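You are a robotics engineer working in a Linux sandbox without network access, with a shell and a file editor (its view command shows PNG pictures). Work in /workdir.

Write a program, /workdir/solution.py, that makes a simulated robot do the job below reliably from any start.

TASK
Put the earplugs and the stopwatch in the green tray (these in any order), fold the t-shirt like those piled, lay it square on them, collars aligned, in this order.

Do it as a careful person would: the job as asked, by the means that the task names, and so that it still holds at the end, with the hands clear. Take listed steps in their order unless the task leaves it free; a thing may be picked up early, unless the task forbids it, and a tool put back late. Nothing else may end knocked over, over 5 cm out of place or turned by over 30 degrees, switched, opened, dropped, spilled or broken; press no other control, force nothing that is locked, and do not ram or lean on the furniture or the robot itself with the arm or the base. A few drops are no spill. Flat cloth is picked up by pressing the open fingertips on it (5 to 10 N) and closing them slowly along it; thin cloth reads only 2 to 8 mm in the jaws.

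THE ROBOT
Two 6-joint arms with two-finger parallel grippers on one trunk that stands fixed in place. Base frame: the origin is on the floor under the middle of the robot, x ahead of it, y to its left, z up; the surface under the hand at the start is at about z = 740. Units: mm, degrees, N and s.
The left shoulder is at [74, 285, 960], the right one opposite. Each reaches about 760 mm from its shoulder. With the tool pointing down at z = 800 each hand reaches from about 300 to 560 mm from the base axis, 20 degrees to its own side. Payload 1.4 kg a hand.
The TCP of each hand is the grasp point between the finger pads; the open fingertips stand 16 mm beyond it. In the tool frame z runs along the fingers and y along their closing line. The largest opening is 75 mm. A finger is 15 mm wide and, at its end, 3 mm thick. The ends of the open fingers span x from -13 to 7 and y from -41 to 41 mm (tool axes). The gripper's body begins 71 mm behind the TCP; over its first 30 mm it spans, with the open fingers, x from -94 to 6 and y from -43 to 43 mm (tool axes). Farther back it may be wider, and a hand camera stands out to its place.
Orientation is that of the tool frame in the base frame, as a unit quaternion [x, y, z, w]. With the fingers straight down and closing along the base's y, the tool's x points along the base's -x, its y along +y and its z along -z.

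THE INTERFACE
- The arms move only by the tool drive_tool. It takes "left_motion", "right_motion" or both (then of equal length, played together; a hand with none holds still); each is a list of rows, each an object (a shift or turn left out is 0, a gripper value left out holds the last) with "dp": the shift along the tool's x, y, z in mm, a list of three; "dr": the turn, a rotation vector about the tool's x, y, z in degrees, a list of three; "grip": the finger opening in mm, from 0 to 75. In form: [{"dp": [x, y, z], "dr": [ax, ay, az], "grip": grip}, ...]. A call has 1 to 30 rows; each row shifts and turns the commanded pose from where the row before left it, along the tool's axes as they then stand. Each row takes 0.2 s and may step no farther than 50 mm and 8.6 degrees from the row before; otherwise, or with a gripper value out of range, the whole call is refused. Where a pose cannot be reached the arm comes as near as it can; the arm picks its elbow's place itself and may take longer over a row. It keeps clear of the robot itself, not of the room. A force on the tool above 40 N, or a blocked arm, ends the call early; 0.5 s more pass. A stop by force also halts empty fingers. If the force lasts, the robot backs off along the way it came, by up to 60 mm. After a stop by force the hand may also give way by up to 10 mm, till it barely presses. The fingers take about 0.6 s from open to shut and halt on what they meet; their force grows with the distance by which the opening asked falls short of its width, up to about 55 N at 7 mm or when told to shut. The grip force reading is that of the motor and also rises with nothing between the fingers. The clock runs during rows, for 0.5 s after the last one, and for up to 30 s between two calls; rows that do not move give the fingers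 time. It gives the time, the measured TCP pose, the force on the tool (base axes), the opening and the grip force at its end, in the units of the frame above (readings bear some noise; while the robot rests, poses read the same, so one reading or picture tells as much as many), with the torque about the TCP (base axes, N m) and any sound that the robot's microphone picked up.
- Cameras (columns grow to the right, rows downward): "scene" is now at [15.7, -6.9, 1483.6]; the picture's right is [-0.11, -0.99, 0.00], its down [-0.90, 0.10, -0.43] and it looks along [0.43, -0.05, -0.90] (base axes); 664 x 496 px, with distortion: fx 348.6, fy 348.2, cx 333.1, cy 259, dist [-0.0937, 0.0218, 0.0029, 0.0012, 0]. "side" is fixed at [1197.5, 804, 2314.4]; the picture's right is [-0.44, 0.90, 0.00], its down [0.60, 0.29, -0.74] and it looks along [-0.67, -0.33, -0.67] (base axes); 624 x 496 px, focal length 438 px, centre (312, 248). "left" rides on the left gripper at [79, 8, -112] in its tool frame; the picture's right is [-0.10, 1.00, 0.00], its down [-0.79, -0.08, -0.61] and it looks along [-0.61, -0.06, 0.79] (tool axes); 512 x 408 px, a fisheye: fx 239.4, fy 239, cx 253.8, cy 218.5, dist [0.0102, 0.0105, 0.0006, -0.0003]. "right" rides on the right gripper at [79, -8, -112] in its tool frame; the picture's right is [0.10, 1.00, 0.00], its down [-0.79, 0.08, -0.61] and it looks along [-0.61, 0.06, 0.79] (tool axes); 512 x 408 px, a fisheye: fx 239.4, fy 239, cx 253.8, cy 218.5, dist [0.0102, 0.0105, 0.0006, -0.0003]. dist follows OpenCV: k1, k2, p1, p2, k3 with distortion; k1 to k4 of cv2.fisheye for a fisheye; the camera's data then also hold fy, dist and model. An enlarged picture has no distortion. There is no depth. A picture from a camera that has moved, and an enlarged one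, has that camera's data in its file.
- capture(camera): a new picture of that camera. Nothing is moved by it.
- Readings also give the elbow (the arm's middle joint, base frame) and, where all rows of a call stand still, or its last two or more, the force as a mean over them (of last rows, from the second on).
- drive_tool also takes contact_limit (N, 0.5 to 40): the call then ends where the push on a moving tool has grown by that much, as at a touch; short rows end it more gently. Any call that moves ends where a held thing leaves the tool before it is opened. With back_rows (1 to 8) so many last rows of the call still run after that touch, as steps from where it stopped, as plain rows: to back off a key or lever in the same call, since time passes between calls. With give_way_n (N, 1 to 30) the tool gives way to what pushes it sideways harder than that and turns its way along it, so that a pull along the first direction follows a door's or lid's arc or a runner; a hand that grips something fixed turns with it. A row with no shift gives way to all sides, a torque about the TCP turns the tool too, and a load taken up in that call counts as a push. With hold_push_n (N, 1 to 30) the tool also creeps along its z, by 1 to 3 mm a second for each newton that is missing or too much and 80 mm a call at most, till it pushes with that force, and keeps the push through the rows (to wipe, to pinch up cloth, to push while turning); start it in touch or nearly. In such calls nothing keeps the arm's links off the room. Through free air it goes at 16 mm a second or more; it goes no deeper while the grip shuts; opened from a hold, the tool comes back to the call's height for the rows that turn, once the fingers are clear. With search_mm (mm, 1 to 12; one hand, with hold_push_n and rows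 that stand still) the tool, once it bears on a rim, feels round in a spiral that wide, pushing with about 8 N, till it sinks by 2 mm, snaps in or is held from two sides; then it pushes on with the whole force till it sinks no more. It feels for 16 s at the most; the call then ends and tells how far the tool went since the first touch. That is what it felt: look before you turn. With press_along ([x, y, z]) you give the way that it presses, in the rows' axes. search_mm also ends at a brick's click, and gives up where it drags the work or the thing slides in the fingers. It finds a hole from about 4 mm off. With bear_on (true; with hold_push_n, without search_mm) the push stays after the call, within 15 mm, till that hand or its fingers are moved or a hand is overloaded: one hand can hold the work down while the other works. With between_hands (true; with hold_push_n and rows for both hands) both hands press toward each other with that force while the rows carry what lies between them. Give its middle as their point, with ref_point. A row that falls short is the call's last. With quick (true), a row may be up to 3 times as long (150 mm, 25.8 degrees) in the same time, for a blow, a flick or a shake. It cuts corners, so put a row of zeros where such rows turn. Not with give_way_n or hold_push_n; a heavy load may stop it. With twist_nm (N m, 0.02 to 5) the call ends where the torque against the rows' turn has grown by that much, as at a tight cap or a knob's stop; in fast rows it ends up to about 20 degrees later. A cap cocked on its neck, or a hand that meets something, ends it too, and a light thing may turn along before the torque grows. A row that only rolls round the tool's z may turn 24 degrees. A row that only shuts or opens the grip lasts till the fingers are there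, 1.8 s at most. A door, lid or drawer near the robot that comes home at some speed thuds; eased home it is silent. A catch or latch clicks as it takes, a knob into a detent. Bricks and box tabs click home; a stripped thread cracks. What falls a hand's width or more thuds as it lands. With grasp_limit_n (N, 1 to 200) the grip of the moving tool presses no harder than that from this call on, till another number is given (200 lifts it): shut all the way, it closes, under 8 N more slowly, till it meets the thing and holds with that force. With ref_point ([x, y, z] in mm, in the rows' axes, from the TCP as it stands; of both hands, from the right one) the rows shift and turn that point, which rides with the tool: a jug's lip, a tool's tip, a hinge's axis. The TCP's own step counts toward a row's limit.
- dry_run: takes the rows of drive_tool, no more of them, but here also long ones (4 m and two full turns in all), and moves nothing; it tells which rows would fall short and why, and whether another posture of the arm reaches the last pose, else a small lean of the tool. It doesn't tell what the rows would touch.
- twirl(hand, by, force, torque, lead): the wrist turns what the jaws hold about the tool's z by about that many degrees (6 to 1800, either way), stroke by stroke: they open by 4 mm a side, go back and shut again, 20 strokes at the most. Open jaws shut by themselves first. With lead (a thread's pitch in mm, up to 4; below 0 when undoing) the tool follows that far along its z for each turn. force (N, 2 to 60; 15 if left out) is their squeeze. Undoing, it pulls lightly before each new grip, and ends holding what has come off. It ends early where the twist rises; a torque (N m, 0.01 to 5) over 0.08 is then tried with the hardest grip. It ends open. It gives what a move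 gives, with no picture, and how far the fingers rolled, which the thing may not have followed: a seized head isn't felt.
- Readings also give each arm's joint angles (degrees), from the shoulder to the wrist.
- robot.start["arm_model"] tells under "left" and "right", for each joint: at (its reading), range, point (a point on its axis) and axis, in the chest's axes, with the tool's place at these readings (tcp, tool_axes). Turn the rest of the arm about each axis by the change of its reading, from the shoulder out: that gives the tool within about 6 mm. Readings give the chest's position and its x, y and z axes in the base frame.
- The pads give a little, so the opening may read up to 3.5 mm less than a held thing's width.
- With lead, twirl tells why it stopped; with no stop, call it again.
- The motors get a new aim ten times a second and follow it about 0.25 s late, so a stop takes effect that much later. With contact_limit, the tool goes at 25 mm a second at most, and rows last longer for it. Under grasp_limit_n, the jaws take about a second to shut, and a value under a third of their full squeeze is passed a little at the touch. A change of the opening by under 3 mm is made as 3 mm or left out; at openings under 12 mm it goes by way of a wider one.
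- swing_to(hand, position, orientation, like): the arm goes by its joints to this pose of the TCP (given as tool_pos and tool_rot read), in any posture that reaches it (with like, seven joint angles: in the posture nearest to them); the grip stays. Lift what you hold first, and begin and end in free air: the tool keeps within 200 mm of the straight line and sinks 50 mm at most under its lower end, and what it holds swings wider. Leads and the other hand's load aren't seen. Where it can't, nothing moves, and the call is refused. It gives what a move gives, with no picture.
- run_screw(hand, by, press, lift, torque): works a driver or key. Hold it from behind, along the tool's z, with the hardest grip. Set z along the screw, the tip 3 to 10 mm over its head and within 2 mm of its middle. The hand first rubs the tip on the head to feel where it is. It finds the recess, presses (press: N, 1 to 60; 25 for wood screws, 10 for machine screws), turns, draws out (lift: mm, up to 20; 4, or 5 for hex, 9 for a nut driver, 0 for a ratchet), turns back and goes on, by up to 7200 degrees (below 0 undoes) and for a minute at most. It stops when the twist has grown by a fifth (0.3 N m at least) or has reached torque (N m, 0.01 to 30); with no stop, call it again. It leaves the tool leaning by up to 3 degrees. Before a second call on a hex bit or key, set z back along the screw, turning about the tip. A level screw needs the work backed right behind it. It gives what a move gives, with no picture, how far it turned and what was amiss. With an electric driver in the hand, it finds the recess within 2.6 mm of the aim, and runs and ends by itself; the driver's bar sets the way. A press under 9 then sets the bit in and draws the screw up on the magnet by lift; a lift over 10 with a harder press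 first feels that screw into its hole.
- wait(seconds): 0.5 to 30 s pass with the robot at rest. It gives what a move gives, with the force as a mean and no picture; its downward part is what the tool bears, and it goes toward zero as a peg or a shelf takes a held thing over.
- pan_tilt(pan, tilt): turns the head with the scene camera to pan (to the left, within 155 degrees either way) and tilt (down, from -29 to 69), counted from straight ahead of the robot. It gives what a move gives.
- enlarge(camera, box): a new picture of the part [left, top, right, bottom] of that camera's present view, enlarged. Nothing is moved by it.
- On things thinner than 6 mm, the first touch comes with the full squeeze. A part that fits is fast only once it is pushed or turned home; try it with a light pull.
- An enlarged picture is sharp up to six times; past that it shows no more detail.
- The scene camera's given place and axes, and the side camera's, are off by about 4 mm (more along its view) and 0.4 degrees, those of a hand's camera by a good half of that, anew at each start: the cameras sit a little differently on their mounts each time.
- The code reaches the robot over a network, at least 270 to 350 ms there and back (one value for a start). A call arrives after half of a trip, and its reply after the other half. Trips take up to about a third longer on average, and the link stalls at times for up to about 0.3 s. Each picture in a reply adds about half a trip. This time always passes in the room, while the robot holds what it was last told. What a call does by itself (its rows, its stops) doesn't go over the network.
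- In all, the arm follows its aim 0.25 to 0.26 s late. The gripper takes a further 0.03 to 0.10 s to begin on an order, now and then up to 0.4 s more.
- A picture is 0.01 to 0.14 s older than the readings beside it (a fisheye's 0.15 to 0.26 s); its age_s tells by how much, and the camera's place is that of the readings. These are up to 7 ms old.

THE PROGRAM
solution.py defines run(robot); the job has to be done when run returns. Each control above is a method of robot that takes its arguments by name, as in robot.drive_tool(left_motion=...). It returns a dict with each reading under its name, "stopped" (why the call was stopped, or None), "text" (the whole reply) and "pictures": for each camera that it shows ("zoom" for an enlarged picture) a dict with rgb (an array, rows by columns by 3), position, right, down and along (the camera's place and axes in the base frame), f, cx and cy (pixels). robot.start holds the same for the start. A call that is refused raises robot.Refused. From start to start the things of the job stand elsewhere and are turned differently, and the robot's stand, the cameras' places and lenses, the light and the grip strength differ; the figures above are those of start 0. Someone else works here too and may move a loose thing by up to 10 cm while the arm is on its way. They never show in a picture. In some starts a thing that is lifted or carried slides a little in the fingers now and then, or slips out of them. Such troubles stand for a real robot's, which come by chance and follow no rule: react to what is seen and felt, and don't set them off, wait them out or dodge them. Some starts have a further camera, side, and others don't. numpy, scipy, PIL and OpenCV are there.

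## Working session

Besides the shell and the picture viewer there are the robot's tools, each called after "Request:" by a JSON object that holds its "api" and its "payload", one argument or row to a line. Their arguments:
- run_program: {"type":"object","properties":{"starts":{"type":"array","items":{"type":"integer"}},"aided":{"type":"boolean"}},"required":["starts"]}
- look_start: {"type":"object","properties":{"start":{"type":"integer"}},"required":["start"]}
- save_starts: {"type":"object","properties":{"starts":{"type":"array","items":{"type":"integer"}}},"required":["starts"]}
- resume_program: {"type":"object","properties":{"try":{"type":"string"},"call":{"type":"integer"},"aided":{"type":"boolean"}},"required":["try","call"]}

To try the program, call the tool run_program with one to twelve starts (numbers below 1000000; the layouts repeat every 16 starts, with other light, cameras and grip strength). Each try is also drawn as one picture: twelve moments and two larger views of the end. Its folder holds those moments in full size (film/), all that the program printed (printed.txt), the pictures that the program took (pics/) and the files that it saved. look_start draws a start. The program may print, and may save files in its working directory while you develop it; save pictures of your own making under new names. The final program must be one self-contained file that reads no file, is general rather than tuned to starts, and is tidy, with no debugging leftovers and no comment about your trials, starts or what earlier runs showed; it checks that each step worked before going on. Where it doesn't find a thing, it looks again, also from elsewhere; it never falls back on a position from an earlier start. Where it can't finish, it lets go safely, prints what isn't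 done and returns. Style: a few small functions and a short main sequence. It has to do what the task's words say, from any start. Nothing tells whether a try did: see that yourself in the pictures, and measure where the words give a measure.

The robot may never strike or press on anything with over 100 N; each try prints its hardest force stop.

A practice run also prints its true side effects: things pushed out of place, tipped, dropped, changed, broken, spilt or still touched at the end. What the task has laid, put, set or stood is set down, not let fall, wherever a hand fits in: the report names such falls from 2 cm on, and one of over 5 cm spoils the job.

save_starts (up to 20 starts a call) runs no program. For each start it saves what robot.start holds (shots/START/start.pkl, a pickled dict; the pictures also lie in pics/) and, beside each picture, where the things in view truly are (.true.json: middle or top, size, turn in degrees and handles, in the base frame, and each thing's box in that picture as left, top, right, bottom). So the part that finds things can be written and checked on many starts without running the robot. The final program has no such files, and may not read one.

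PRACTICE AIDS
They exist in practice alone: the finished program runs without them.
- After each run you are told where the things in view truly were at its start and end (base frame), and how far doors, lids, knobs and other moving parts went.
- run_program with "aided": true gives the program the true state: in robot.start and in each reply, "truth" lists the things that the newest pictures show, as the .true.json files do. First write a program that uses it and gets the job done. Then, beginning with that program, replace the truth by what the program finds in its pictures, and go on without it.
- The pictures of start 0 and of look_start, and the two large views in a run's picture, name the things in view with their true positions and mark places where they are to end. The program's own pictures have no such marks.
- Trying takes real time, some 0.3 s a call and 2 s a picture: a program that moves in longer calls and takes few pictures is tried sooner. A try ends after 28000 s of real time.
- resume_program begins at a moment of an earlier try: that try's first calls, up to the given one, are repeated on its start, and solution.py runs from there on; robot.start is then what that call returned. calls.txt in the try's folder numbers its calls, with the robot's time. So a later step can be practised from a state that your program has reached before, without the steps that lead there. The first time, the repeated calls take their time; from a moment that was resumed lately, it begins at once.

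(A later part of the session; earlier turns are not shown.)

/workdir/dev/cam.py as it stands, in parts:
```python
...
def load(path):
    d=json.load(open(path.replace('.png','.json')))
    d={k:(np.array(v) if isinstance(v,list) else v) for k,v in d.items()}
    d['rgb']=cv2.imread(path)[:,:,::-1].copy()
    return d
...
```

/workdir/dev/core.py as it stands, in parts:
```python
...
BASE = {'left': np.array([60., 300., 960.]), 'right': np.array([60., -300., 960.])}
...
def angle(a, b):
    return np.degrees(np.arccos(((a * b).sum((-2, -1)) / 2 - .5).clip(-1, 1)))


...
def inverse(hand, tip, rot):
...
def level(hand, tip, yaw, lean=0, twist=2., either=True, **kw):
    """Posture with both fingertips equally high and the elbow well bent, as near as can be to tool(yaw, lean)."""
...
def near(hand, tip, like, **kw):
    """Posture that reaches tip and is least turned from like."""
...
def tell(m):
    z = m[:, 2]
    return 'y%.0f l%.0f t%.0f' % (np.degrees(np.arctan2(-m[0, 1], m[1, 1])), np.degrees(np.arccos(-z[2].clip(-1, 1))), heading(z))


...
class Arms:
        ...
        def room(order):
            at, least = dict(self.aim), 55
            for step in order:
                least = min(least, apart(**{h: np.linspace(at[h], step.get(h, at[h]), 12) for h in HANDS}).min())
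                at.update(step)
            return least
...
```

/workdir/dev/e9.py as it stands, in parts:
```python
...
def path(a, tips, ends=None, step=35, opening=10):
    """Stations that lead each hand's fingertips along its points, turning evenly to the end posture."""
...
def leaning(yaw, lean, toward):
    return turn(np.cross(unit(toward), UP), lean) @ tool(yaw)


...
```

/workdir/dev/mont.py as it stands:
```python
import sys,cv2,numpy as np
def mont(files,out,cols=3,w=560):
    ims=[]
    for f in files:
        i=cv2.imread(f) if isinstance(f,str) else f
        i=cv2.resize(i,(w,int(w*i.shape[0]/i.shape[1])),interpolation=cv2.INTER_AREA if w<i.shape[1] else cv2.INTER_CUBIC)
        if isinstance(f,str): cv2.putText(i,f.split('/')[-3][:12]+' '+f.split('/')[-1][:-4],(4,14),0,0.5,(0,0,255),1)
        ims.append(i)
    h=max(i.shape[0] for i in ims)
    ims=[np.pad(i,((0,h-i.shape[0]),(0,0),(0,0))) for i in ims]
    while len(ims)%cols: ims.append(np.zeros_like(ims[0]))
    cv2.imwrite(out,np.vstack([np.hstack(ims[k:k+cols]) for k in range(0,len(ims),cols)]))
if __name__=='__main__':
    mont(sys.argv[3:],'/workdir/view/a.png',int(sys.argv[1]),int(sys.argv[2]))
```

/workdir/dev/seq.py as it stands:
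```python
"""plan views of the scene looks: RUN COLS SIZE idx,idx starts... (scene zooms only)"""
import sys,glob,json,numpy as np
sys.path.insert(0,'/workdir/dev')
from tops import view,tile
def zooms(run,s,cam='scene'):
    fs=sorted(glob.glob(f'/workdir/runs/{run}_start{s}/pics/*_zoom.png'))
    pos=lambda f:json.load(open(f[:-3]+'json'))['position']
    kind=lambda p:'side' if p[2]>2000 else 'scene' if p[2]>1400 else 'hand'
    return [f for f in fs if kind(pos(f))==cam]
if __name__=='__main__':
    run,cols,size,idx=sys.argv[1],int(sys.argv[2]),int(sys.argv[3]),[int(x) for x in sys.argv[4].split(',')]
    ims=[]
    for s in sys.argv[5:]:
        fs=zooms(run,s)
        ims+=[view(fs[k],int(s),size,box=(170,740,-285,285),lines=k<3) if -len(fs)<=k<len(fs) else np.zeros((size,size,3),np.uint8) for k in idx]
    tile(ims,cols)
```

View /workdir/view/a.png

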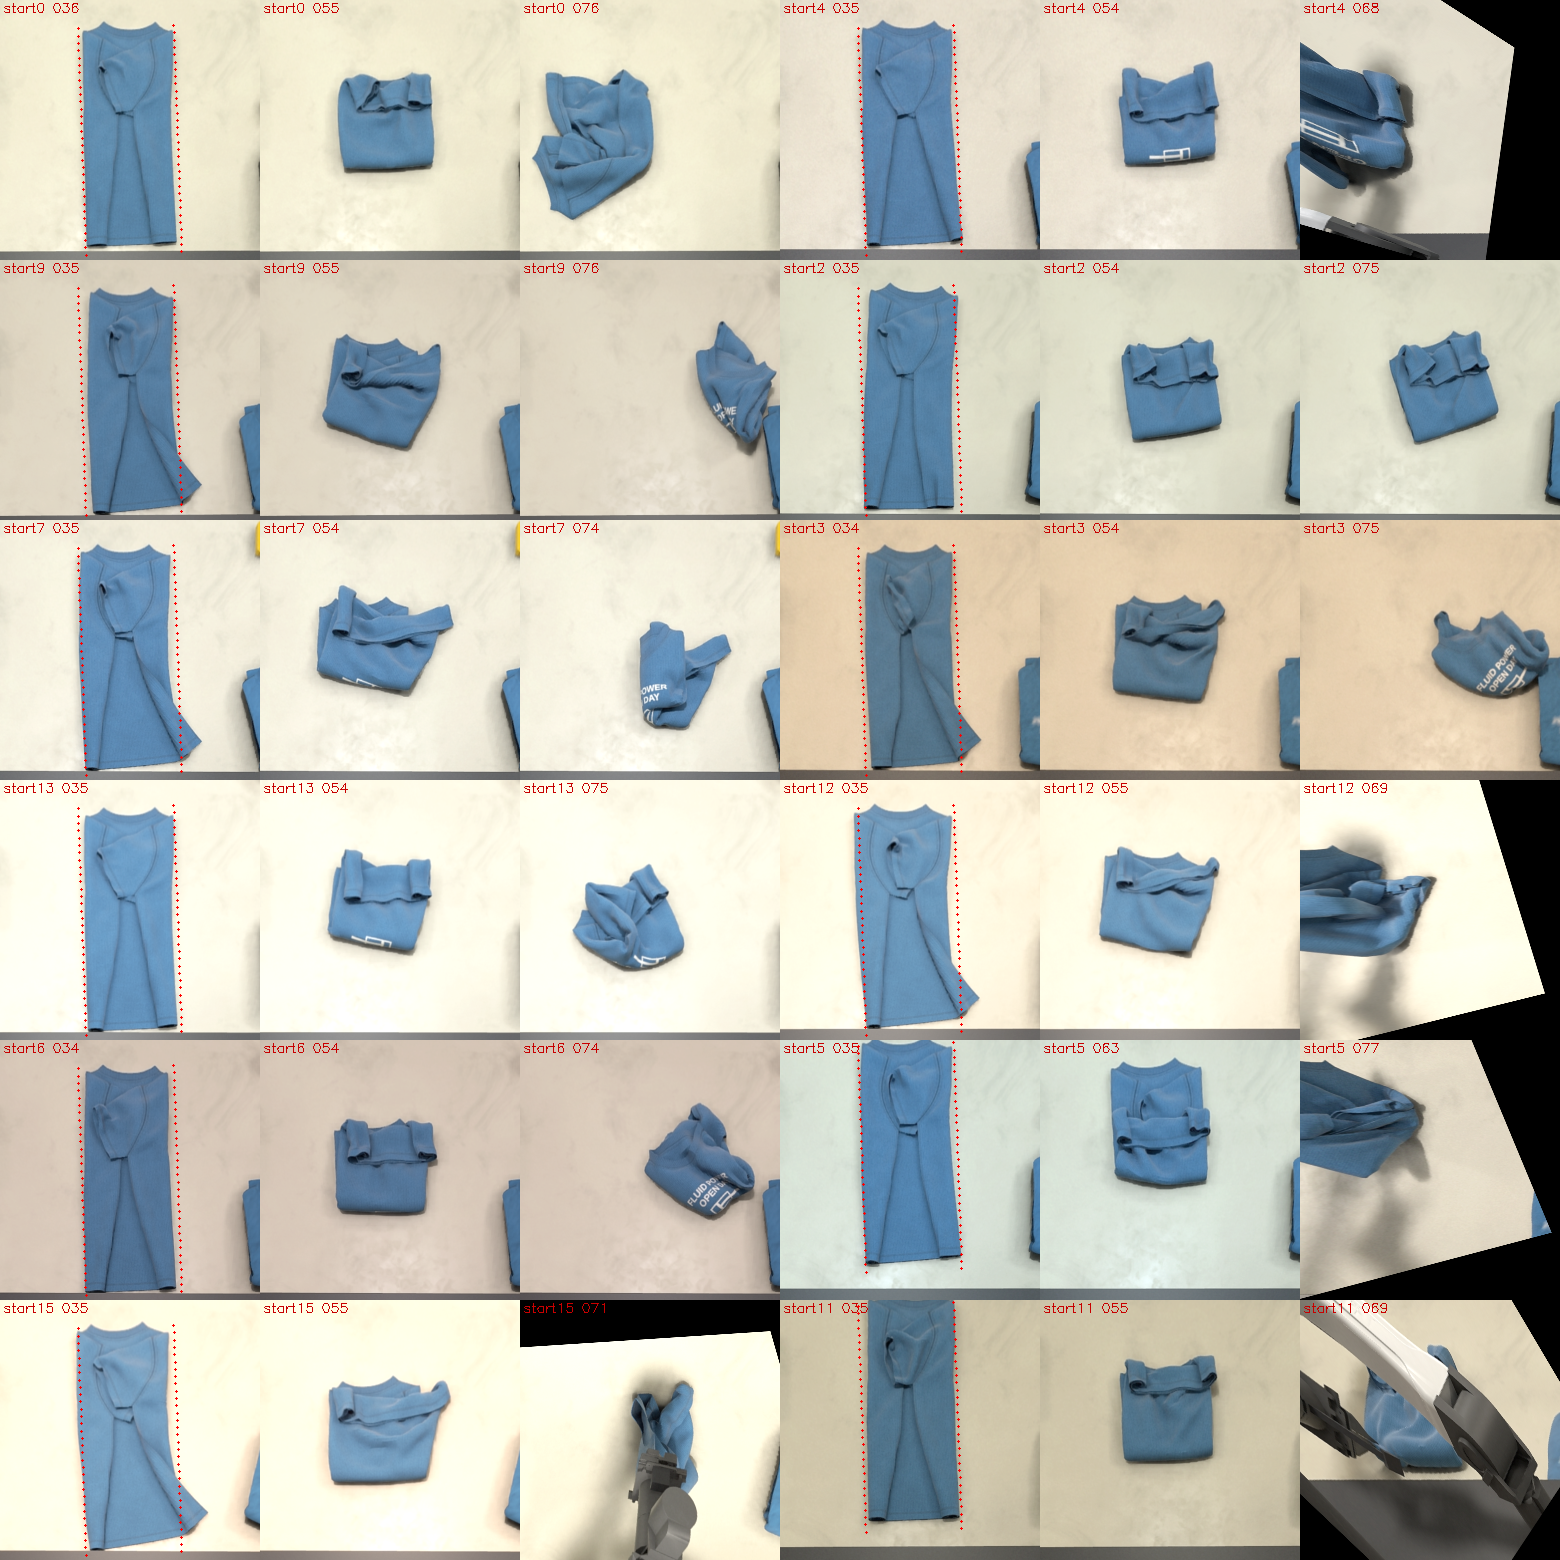

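```bash
cd /workdir; python3 - <<'E'
import sys,glob,json
sys.path.insert(0,'dev')
from mont import mont
for s in (0,):
    for f in sorted(glob.glob(f'runs/011_start{s}/pics/*_zoom.json')): print(f[-13:],json.load(open(f))['position'],end=' ')
fs=[]
for s in (0,4,6,3,15,9,13,12):
    z=sorted(glob.glob(f'runs/011_start{s}/pics/*_zoom.png'))
    fs+=[z[5]]
mont(fs,'view/a.png',4,390)
E
```

```text
006_zoom.json [19.0, -0.1, 1486.2] 021_zoom.json [19.0, -0.1, 1486.2] 036_zoom.json [19.0, -0.1, 1486.2] 050_zoom.json [19.0, -0.1, 1486.2] 055_zoom.json [19.0, -0.1, 1486.2] 070_zoom.json [1197.5, 804.0, 2314.4] 076_zoom.json [19.0, -0.1, 1486.2] 089_zoom.json [1197.5, 804.0, 2314.4] 093_zoom.json [19.0, -0.1, 1486.2] 099_zoom.json [19.0, -0.1, 1486.2] 
```

View /workdir/view/a.png

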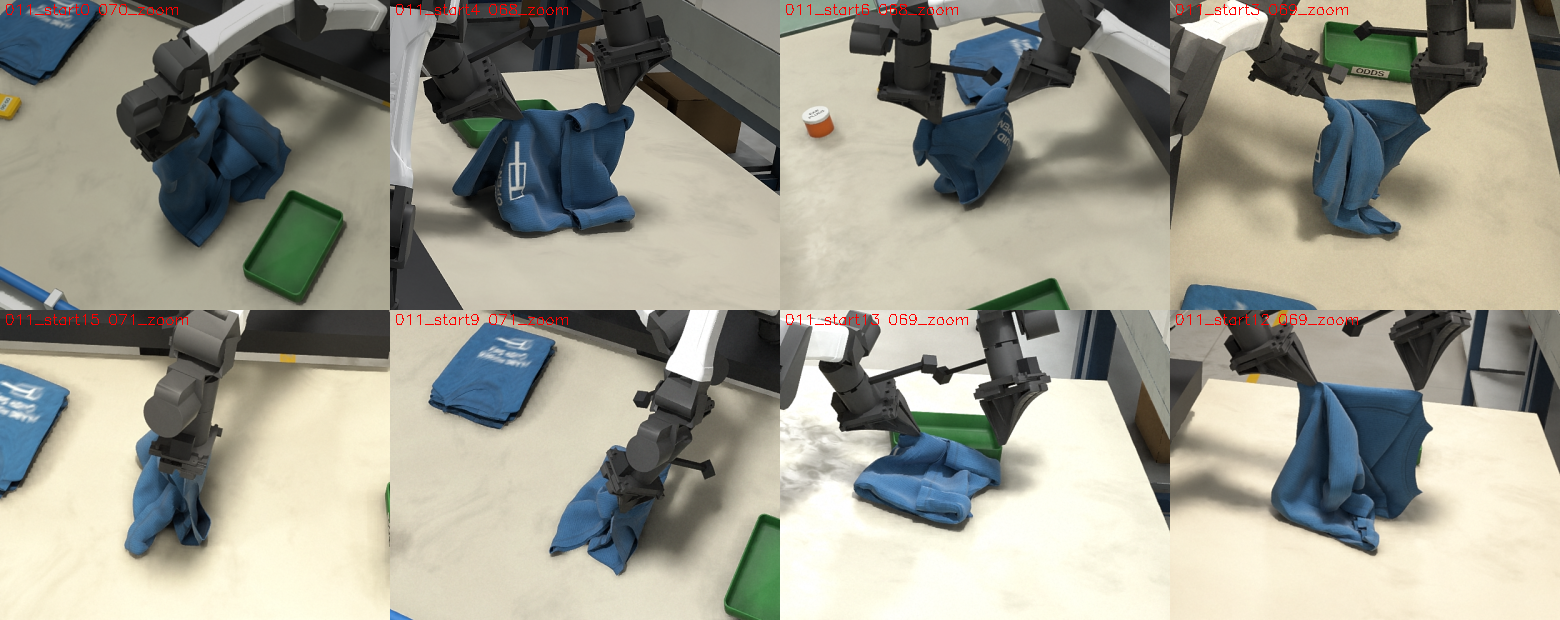

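```bash
cd /workdir; grep -n "^def \|^    [a-z_]*(robot" dev/e2.py dev/e3.py dev/e4.py dev/e5.py | cut -c1-170; sed -n '/^def run/,$p' dev/e5.py | cut -c1-220 | head -70
```

```text
dev/e2.py:2:def shirt_frame(truth):
dev/e2.py:11:def depth_for(h, p):
dev/e2.py:15:def fold_corner(robot, a, h, corner, out, shift, n, opening, inner, mirror, elev, turn, look):
dev/e2.py:49:def run(robot):
dev/e2.py:72:    zoom(robot, robot.capture(camera='scene')['pictures']['scene'], 'scene', S(-10, -290, 0), S(520, 290, 10))
dev/e3.py:5:def short_row(text):
dev/e3.py:11:def sample(rng, h, lo, hi):
dev/e3.py:20:def run(robot):
dev/e3.py:28:    zoom(robot, pic, 'scene', (170, -380, 740), (800, 400, 740))
dev/e3.py:29:    zoom(robot, pic, 'scene', (150, -620, 740), (830, -120, 790))
dev/e4.py:3:def pinch(robot, a, h, spot, out, opening, force, mark=None, mark_dir=None):
dev/e4.py:23:def flap(robot, a, h, S, s, where, opening, du, elev, high):
dev/e4.py:46:def run(robot):
dev/e5.py:3:def at_z(p, z=CLOTH):
dev/e5.py:7:def look(robot, pic):
dev/e5.py:11:def flat_frame(mask):
dev/e5.py:22:def edge(mask, u, v, lo=.04, hi=.9):
dev/e5.py:33:def path(a, tips, ends=None, step=35):
dev/e5.py:46:def pinch(robot, a, mask, spots, rots, sweep, opening, depth=1.):
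dev/e5.py:70:def release(robot, a, hands, opening=45, away=0 * UP):
dev/e5.py:79:def arc(start, end, height, n=8):
dev/e5.py:84:def fold_flap(robot, a, mask, inset, opening, du, high):
dev/e5.py:92:    release(robot, a, ['left'])
dev/e5.py:95:def turn_over(robot, a, mask, pile_edge, where, opening, bite, height):
dev/e5.py:114:    release(robot, a, list(where))
dev/e5.py:117:def lay(robot, a, mask, pile, opening, single=False):
dev/e5.py:155:    release(robot, a, hands, 35, X * 25)
dev/e5.py:158:def plate_test(robot, a):
dev/e5.py:170:def run(robot):
dev/e5.py:195:    fold_flap(robot, a, look(robot, pic), *flap)
dev/e5.py:196:    turn_over(robot, a, look(robot, pic), pile['centre'][1] + 110 + 122 * abs(unit(pile['yaw'] + 90)[1]), *page)
dev/e5.py:197:    lay(robot, a, look(robot, pic), pile, last, k in (3, 6, 13, 4))
dev/e5.py:199:    zoom(robot, pic, 'scene', c - [170, 170, 30], c + [170, 170, 30])
def run(robot):
    a = Arms(robot)
    k = PANS.index(robot.start['head pan, tilt'][0])
    pile = truth_of(robot.start, 'folded blue t-shirt')
    OBSTACLES.append((np.array(pile['centre'][:2]), np.array([130, 120]), 785))
    one, two, wide = {'left': 255}, {'left': 400, 'right': 100}, {'left': 440, 'right': 60}
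    flap, page, last = {
        0: ((10, 44, 15, .6), (one, 45, 35, 50), 40),
        2: ((10, 44, 15, .45), (two, 45, 35, 60), 55),
        13: ((22, 44, 15, .6), (wide, 45, 35, 100), 40),
        14: ((22, 44, 25, .45), (one, 45, 28, 110), 55),
        4: ((10, 44, 25, .7), (two, 45, 28, 110), 40),
        7: ((22, 44, 5, .6), (wide, 45, 28, 50), 55),
        12: ((10, 44, 5, .45), (one, 55, 45, 160), 40),
        5: ((22, 44, 15, .7), (two, 55, 45, 150), 40),
        9: ((10, 44, 25, .6), (one, 45, 35, 80), 55),
        3: ((16, 44, 15, .6), (one, 45, 22, 60), 45),
        6: ((16, 44, 15, .7), (wide, 45, 22, 40), 60),
        15: ((22, 44, 15, .45), (wide, 45, 35, 80), 40)}[k]
    for h in HANDS:
        a.swing(h, *PARK[h])
    if k == 0:
        plate_test(robot, a)
    robot.pan_tilt(pan=0, tilt=62)
    pic = robot.capture(camera='scene')['pictures']['scene']
    fold_flap(robot, a, look(robot, pic), *flap)
    turn_over(robot, a, look(robot, pic), pile['centre'][1] + 110 + 122 * abs(unit(pile['yaw'] + 90)[1]), *page)
    lay(robot, a, look(robot, pic), pile, last, k in (3, 6, 13, 4))
    c = np.array(pile['centre'])
    zoom(robot, pic, 'scene', c - [170, 170, 30], c + [170, 170, 30])
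```

```bash
cd /workdir; python3 - <<'E'
import sys,glob,json
sys.path.insert(0,'dev')
from mont import mont
fs=[]
for s in (9,4,6,13,15,12):
    z=sorted(glob.glob(f'runs/008_start{s}/pics/*_zoom.png'))
    fs+=z[4:6]
mont(fs,'view/a.png',6,260)
E
```

```text
(no output)
```

View /workdir/view/a.png

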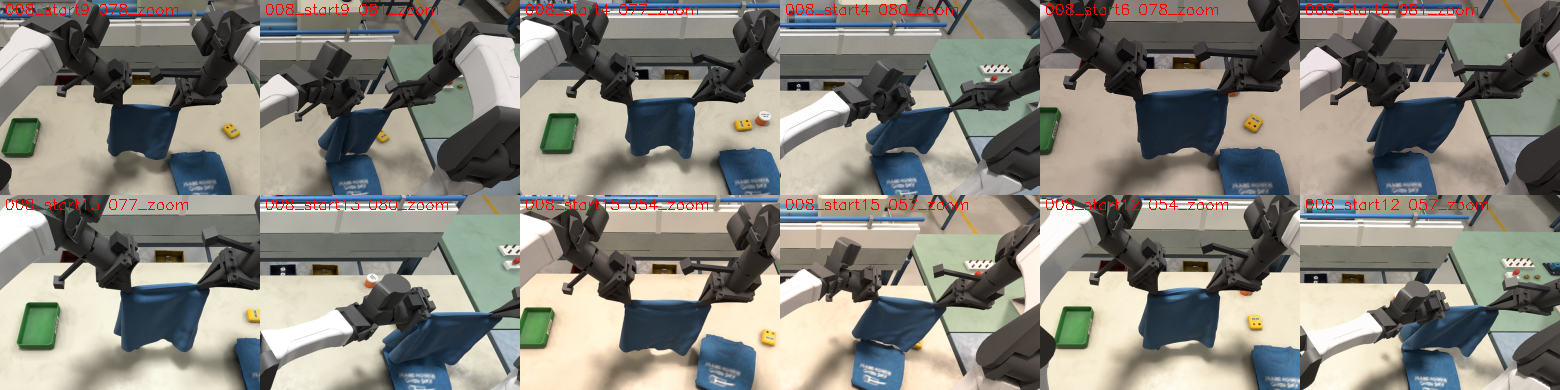

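```bash
cd /workdir; for s in 0 13 14 4 12 9 3 6 15; do echo "$s: $(grep -hE '^edge|^pull|^strip' runs/008_start$s/printed.txt | cut -c1-135 | paste -sd' ')"; done; python3 dev/seq.py 008 6 260 2,3 0 13 14 4 12 9 3 6 15
```

```text
0: edge 430.0 48.0 1.8 5 pull 184 end ('y-3 l56 t-24', -2, -9, 11, 3.5) ('y154 l16 t-135', -4, -2, -5, 3.2) strip 169 -1.2 -1.5 44 28 len 488
13: edge 419.0 34.0 2.8 2 pull 203 end ('y-10 l51 t-21', -6, -5, 5, 4.8) ('y123 l37 t114', 4, -1, -3, 4.0) strip 189 4.8 5.1 2 18 len 486
14: edge 418.0 50.0 -1.9 5 pull 176 end ('y-9 l59 t-31', 4, -2, 2, 0.0) ('y149 l27 t-170', -11, -7, -8, 1.9) strip 202 24.6 -0.3 94 17 len 419
4: edge 425.0 95.0 -1.7 4 pull 188 end ('y-13 l45 t-23', -6, -1, 6, 2.6) ('y142 l24 t144', -4, -8, 0, 1.9) strip 185 2.3 2.0 2 4 len 486
12: edge 425.0 108.0 0.4 5 pull 176 end ('y-7 l45 t-23', 0, -5, 7, 4.1) ('y156 l9 t-157', 0, -3, -1, 3.7) strip 185 2.5 4.2 13 12 len 489
9: edge 413.0 176.0 1.4 4 pull 112 end ('y-3 l42 t-22', 0, -4, 6, 4.2) ('y-35 l14 t145', 1, -2, -2, 3.6) strip 190 0.1 -2.9 3 6 len 480
3: edge 420.0 197.0 -5.0 25 pull 64 end ('y-18 l50 t-31', 3, -4, 10, 3.5) ('y118 l37 t120', 0, 3, 2, 2.0) strip 159 -9.8 -2.1 91 21 len 473
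6: edge 418.0 190.0 -0.8 5 pull 108 end ('y-5 l42 t-23', -3, -3, 6, 4.2) ('y-49 l20 t148', 0, 0, 1, 2.7) strip 198 2.4 3.3 2 50 len 484
15: edge 420.0 194.0 -3.1 4 pull 89 end ('y-13 l42 t-24', -5, -4, 1, 2.3) ('y-43 l16 t132', -2, -2, -1, 3.9) strip 197 -2.0 -0.0 2 26 len 464
```

View /workdir/view/a.png

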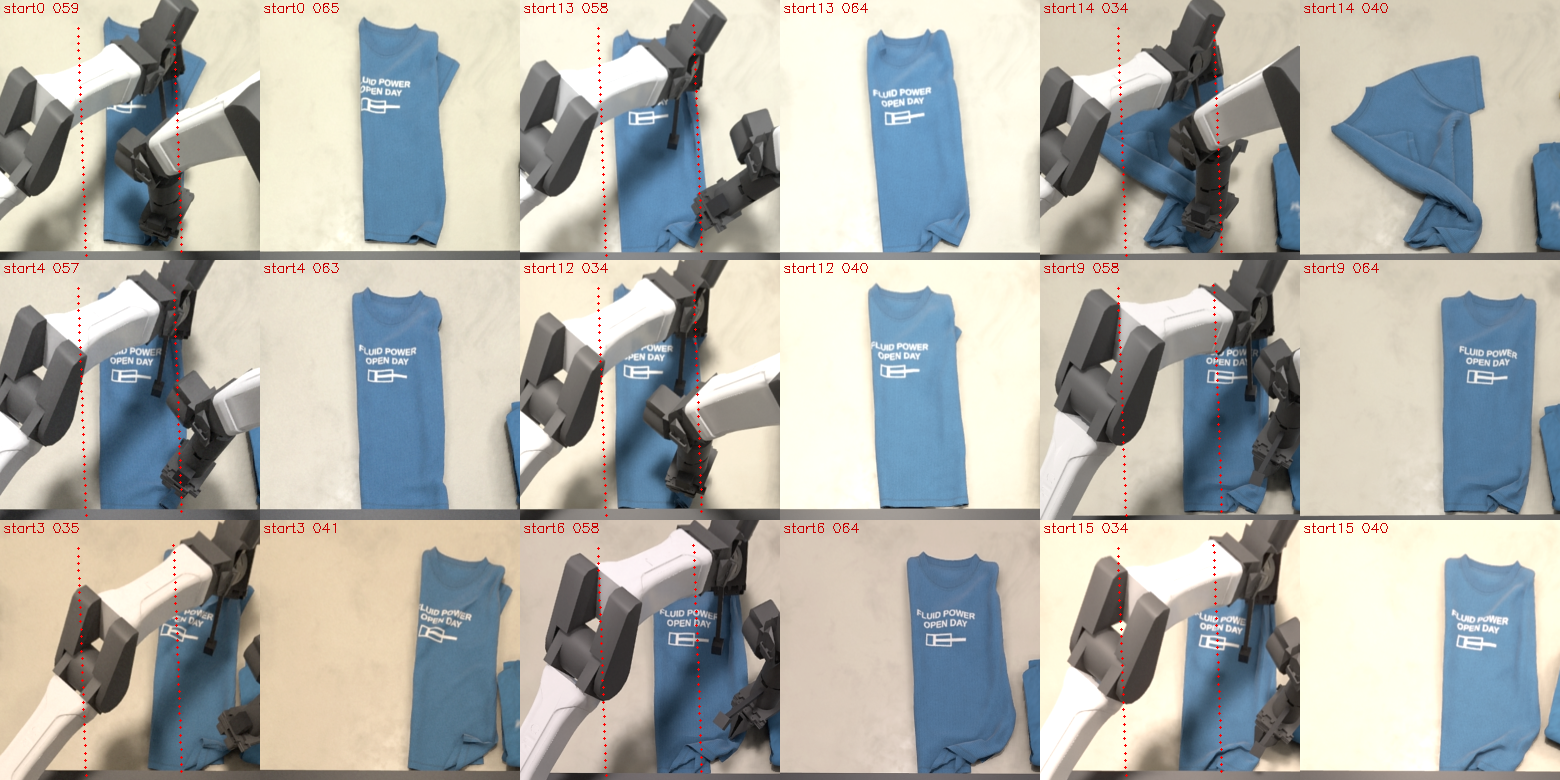

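```bash
cd /workdir; cat dev/core.py dev/see.py dev/e9.py > /tmp/m.py; cat > /tmp/x3.py <<'E'
import sys; sys.path.insert(0,'/tmp')
from m import *
R=Rotation.random(200000,random_state=0).as_matrix()
for p in ([403,-368,1240],[430,-370,1240],[400,-335,1240],[398,-283,1240],[400,-170,1240],[300,-368,1130],[205,-368,1010],[300,-368,900],[405,-368,800]):
    p=np.array(p,float); q,room=inverse('left',p,R)
    print(p,'r',round(np.linalg.norm(p-BASE['left'])),'best room',round(room.max(),1),end=' ')
    for like in (leaning(0,60,-50),):
        r=near('left',p,like); q,rm=inverse('left',p,r); print(tell(r),'turn',round(float(angle(r,like))),q[0].round(),rm.round(1))
for y in (50,100,150):
  for x in (620,645,670):
    r=level('left',np.array([x,y,742.]),0,either=False,twist=3); print(x,y,tell(r),inverse('left',np.array([x,y,742.]),r)[0][0].round())
E
python3 /tmp/x3.py
```

```text
[ 403. -368. 1240.] r 801 best room -2.4 SHORT left [ 403. -368. 1240.] 8.5
y-95 l114 t-50 turn 56 [-63.  69.   0.  -3.  11. -63.] [-2.5]
[ 430. -370. 1240.] r 815 best room -7.8 SHORT left [ 430. -370. 1240.] 13.9
y-93 l113 t-49 turn 56 [-61.  69.   0.  -3.  11. -63.] [-7.9]
[ 400. -335. 1240.] r 773 best room 9.1 y-74 l106 t-51 turn 46 [-62.  49.  28.  -3.  11. -55.] [6.]
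[ 398. -283. 1240.] r 730 best room 26.2 y-50 l89 t-51 turn 29 [-59.  38.  28.  24.   8. -54.] [6.1]
[ 400. -170. 1240.] r 644 best room 52.5 y-29 l72 t-49 turn 12 [-52.  26.  28.  53.   2. -51.] [6.1]
[ 300. -368. 1130.] r 730 best room 26.5 y-41 l80 t-55 turn 20 [-72.  48.  28.  25.  17. -57.] [6.]
[ 205. -368. 1010.] r 685 best room 42.8 y-20 l61 t-50 turn 1 [-82.  53.  28.  43.  27. -67.] [6.1]
[ 300. -368.  900.] r 712 best room 33.7 y-19 l60 t-50 turn 0 [-72.  61.  37.  24.  19. -62.] [10.5]
[ 405. -368.  800.] r 769 best room 11.1 y-27 l69 t-52 turn 9 [-63.  81.  28.   2.  10. -56.] [6.]
620 50 y-0 l44 t0 [-28.  63.  55.  21.  19. -21.]
645 50 y-4 l46 t-4 [-27.  67.  49.  20.  16. -16.]
670 50 y-4 l46 t-4 [-26.  74.  36.  27.  15. -15.]
620 100 y-0 l38 t0 [-23.  62.  55.  27.  14. -18.]
645 100 y-0 l44 t0 [-22.  64.  55.  20.  15. -16.]
670 100 y-4 l46 t-4 [-21.  68.  48.  19.  12. -12.]
620 150 y-0 l34 t0 [-17.  60.  57.  30.   9. -14.]
645 150 y-0 l40 t0 [-17.  62.  56.  23.  11. -13.]
670 150 y-0 l46 t0 [-16.  64.  55.  16.  12. -12.]
```

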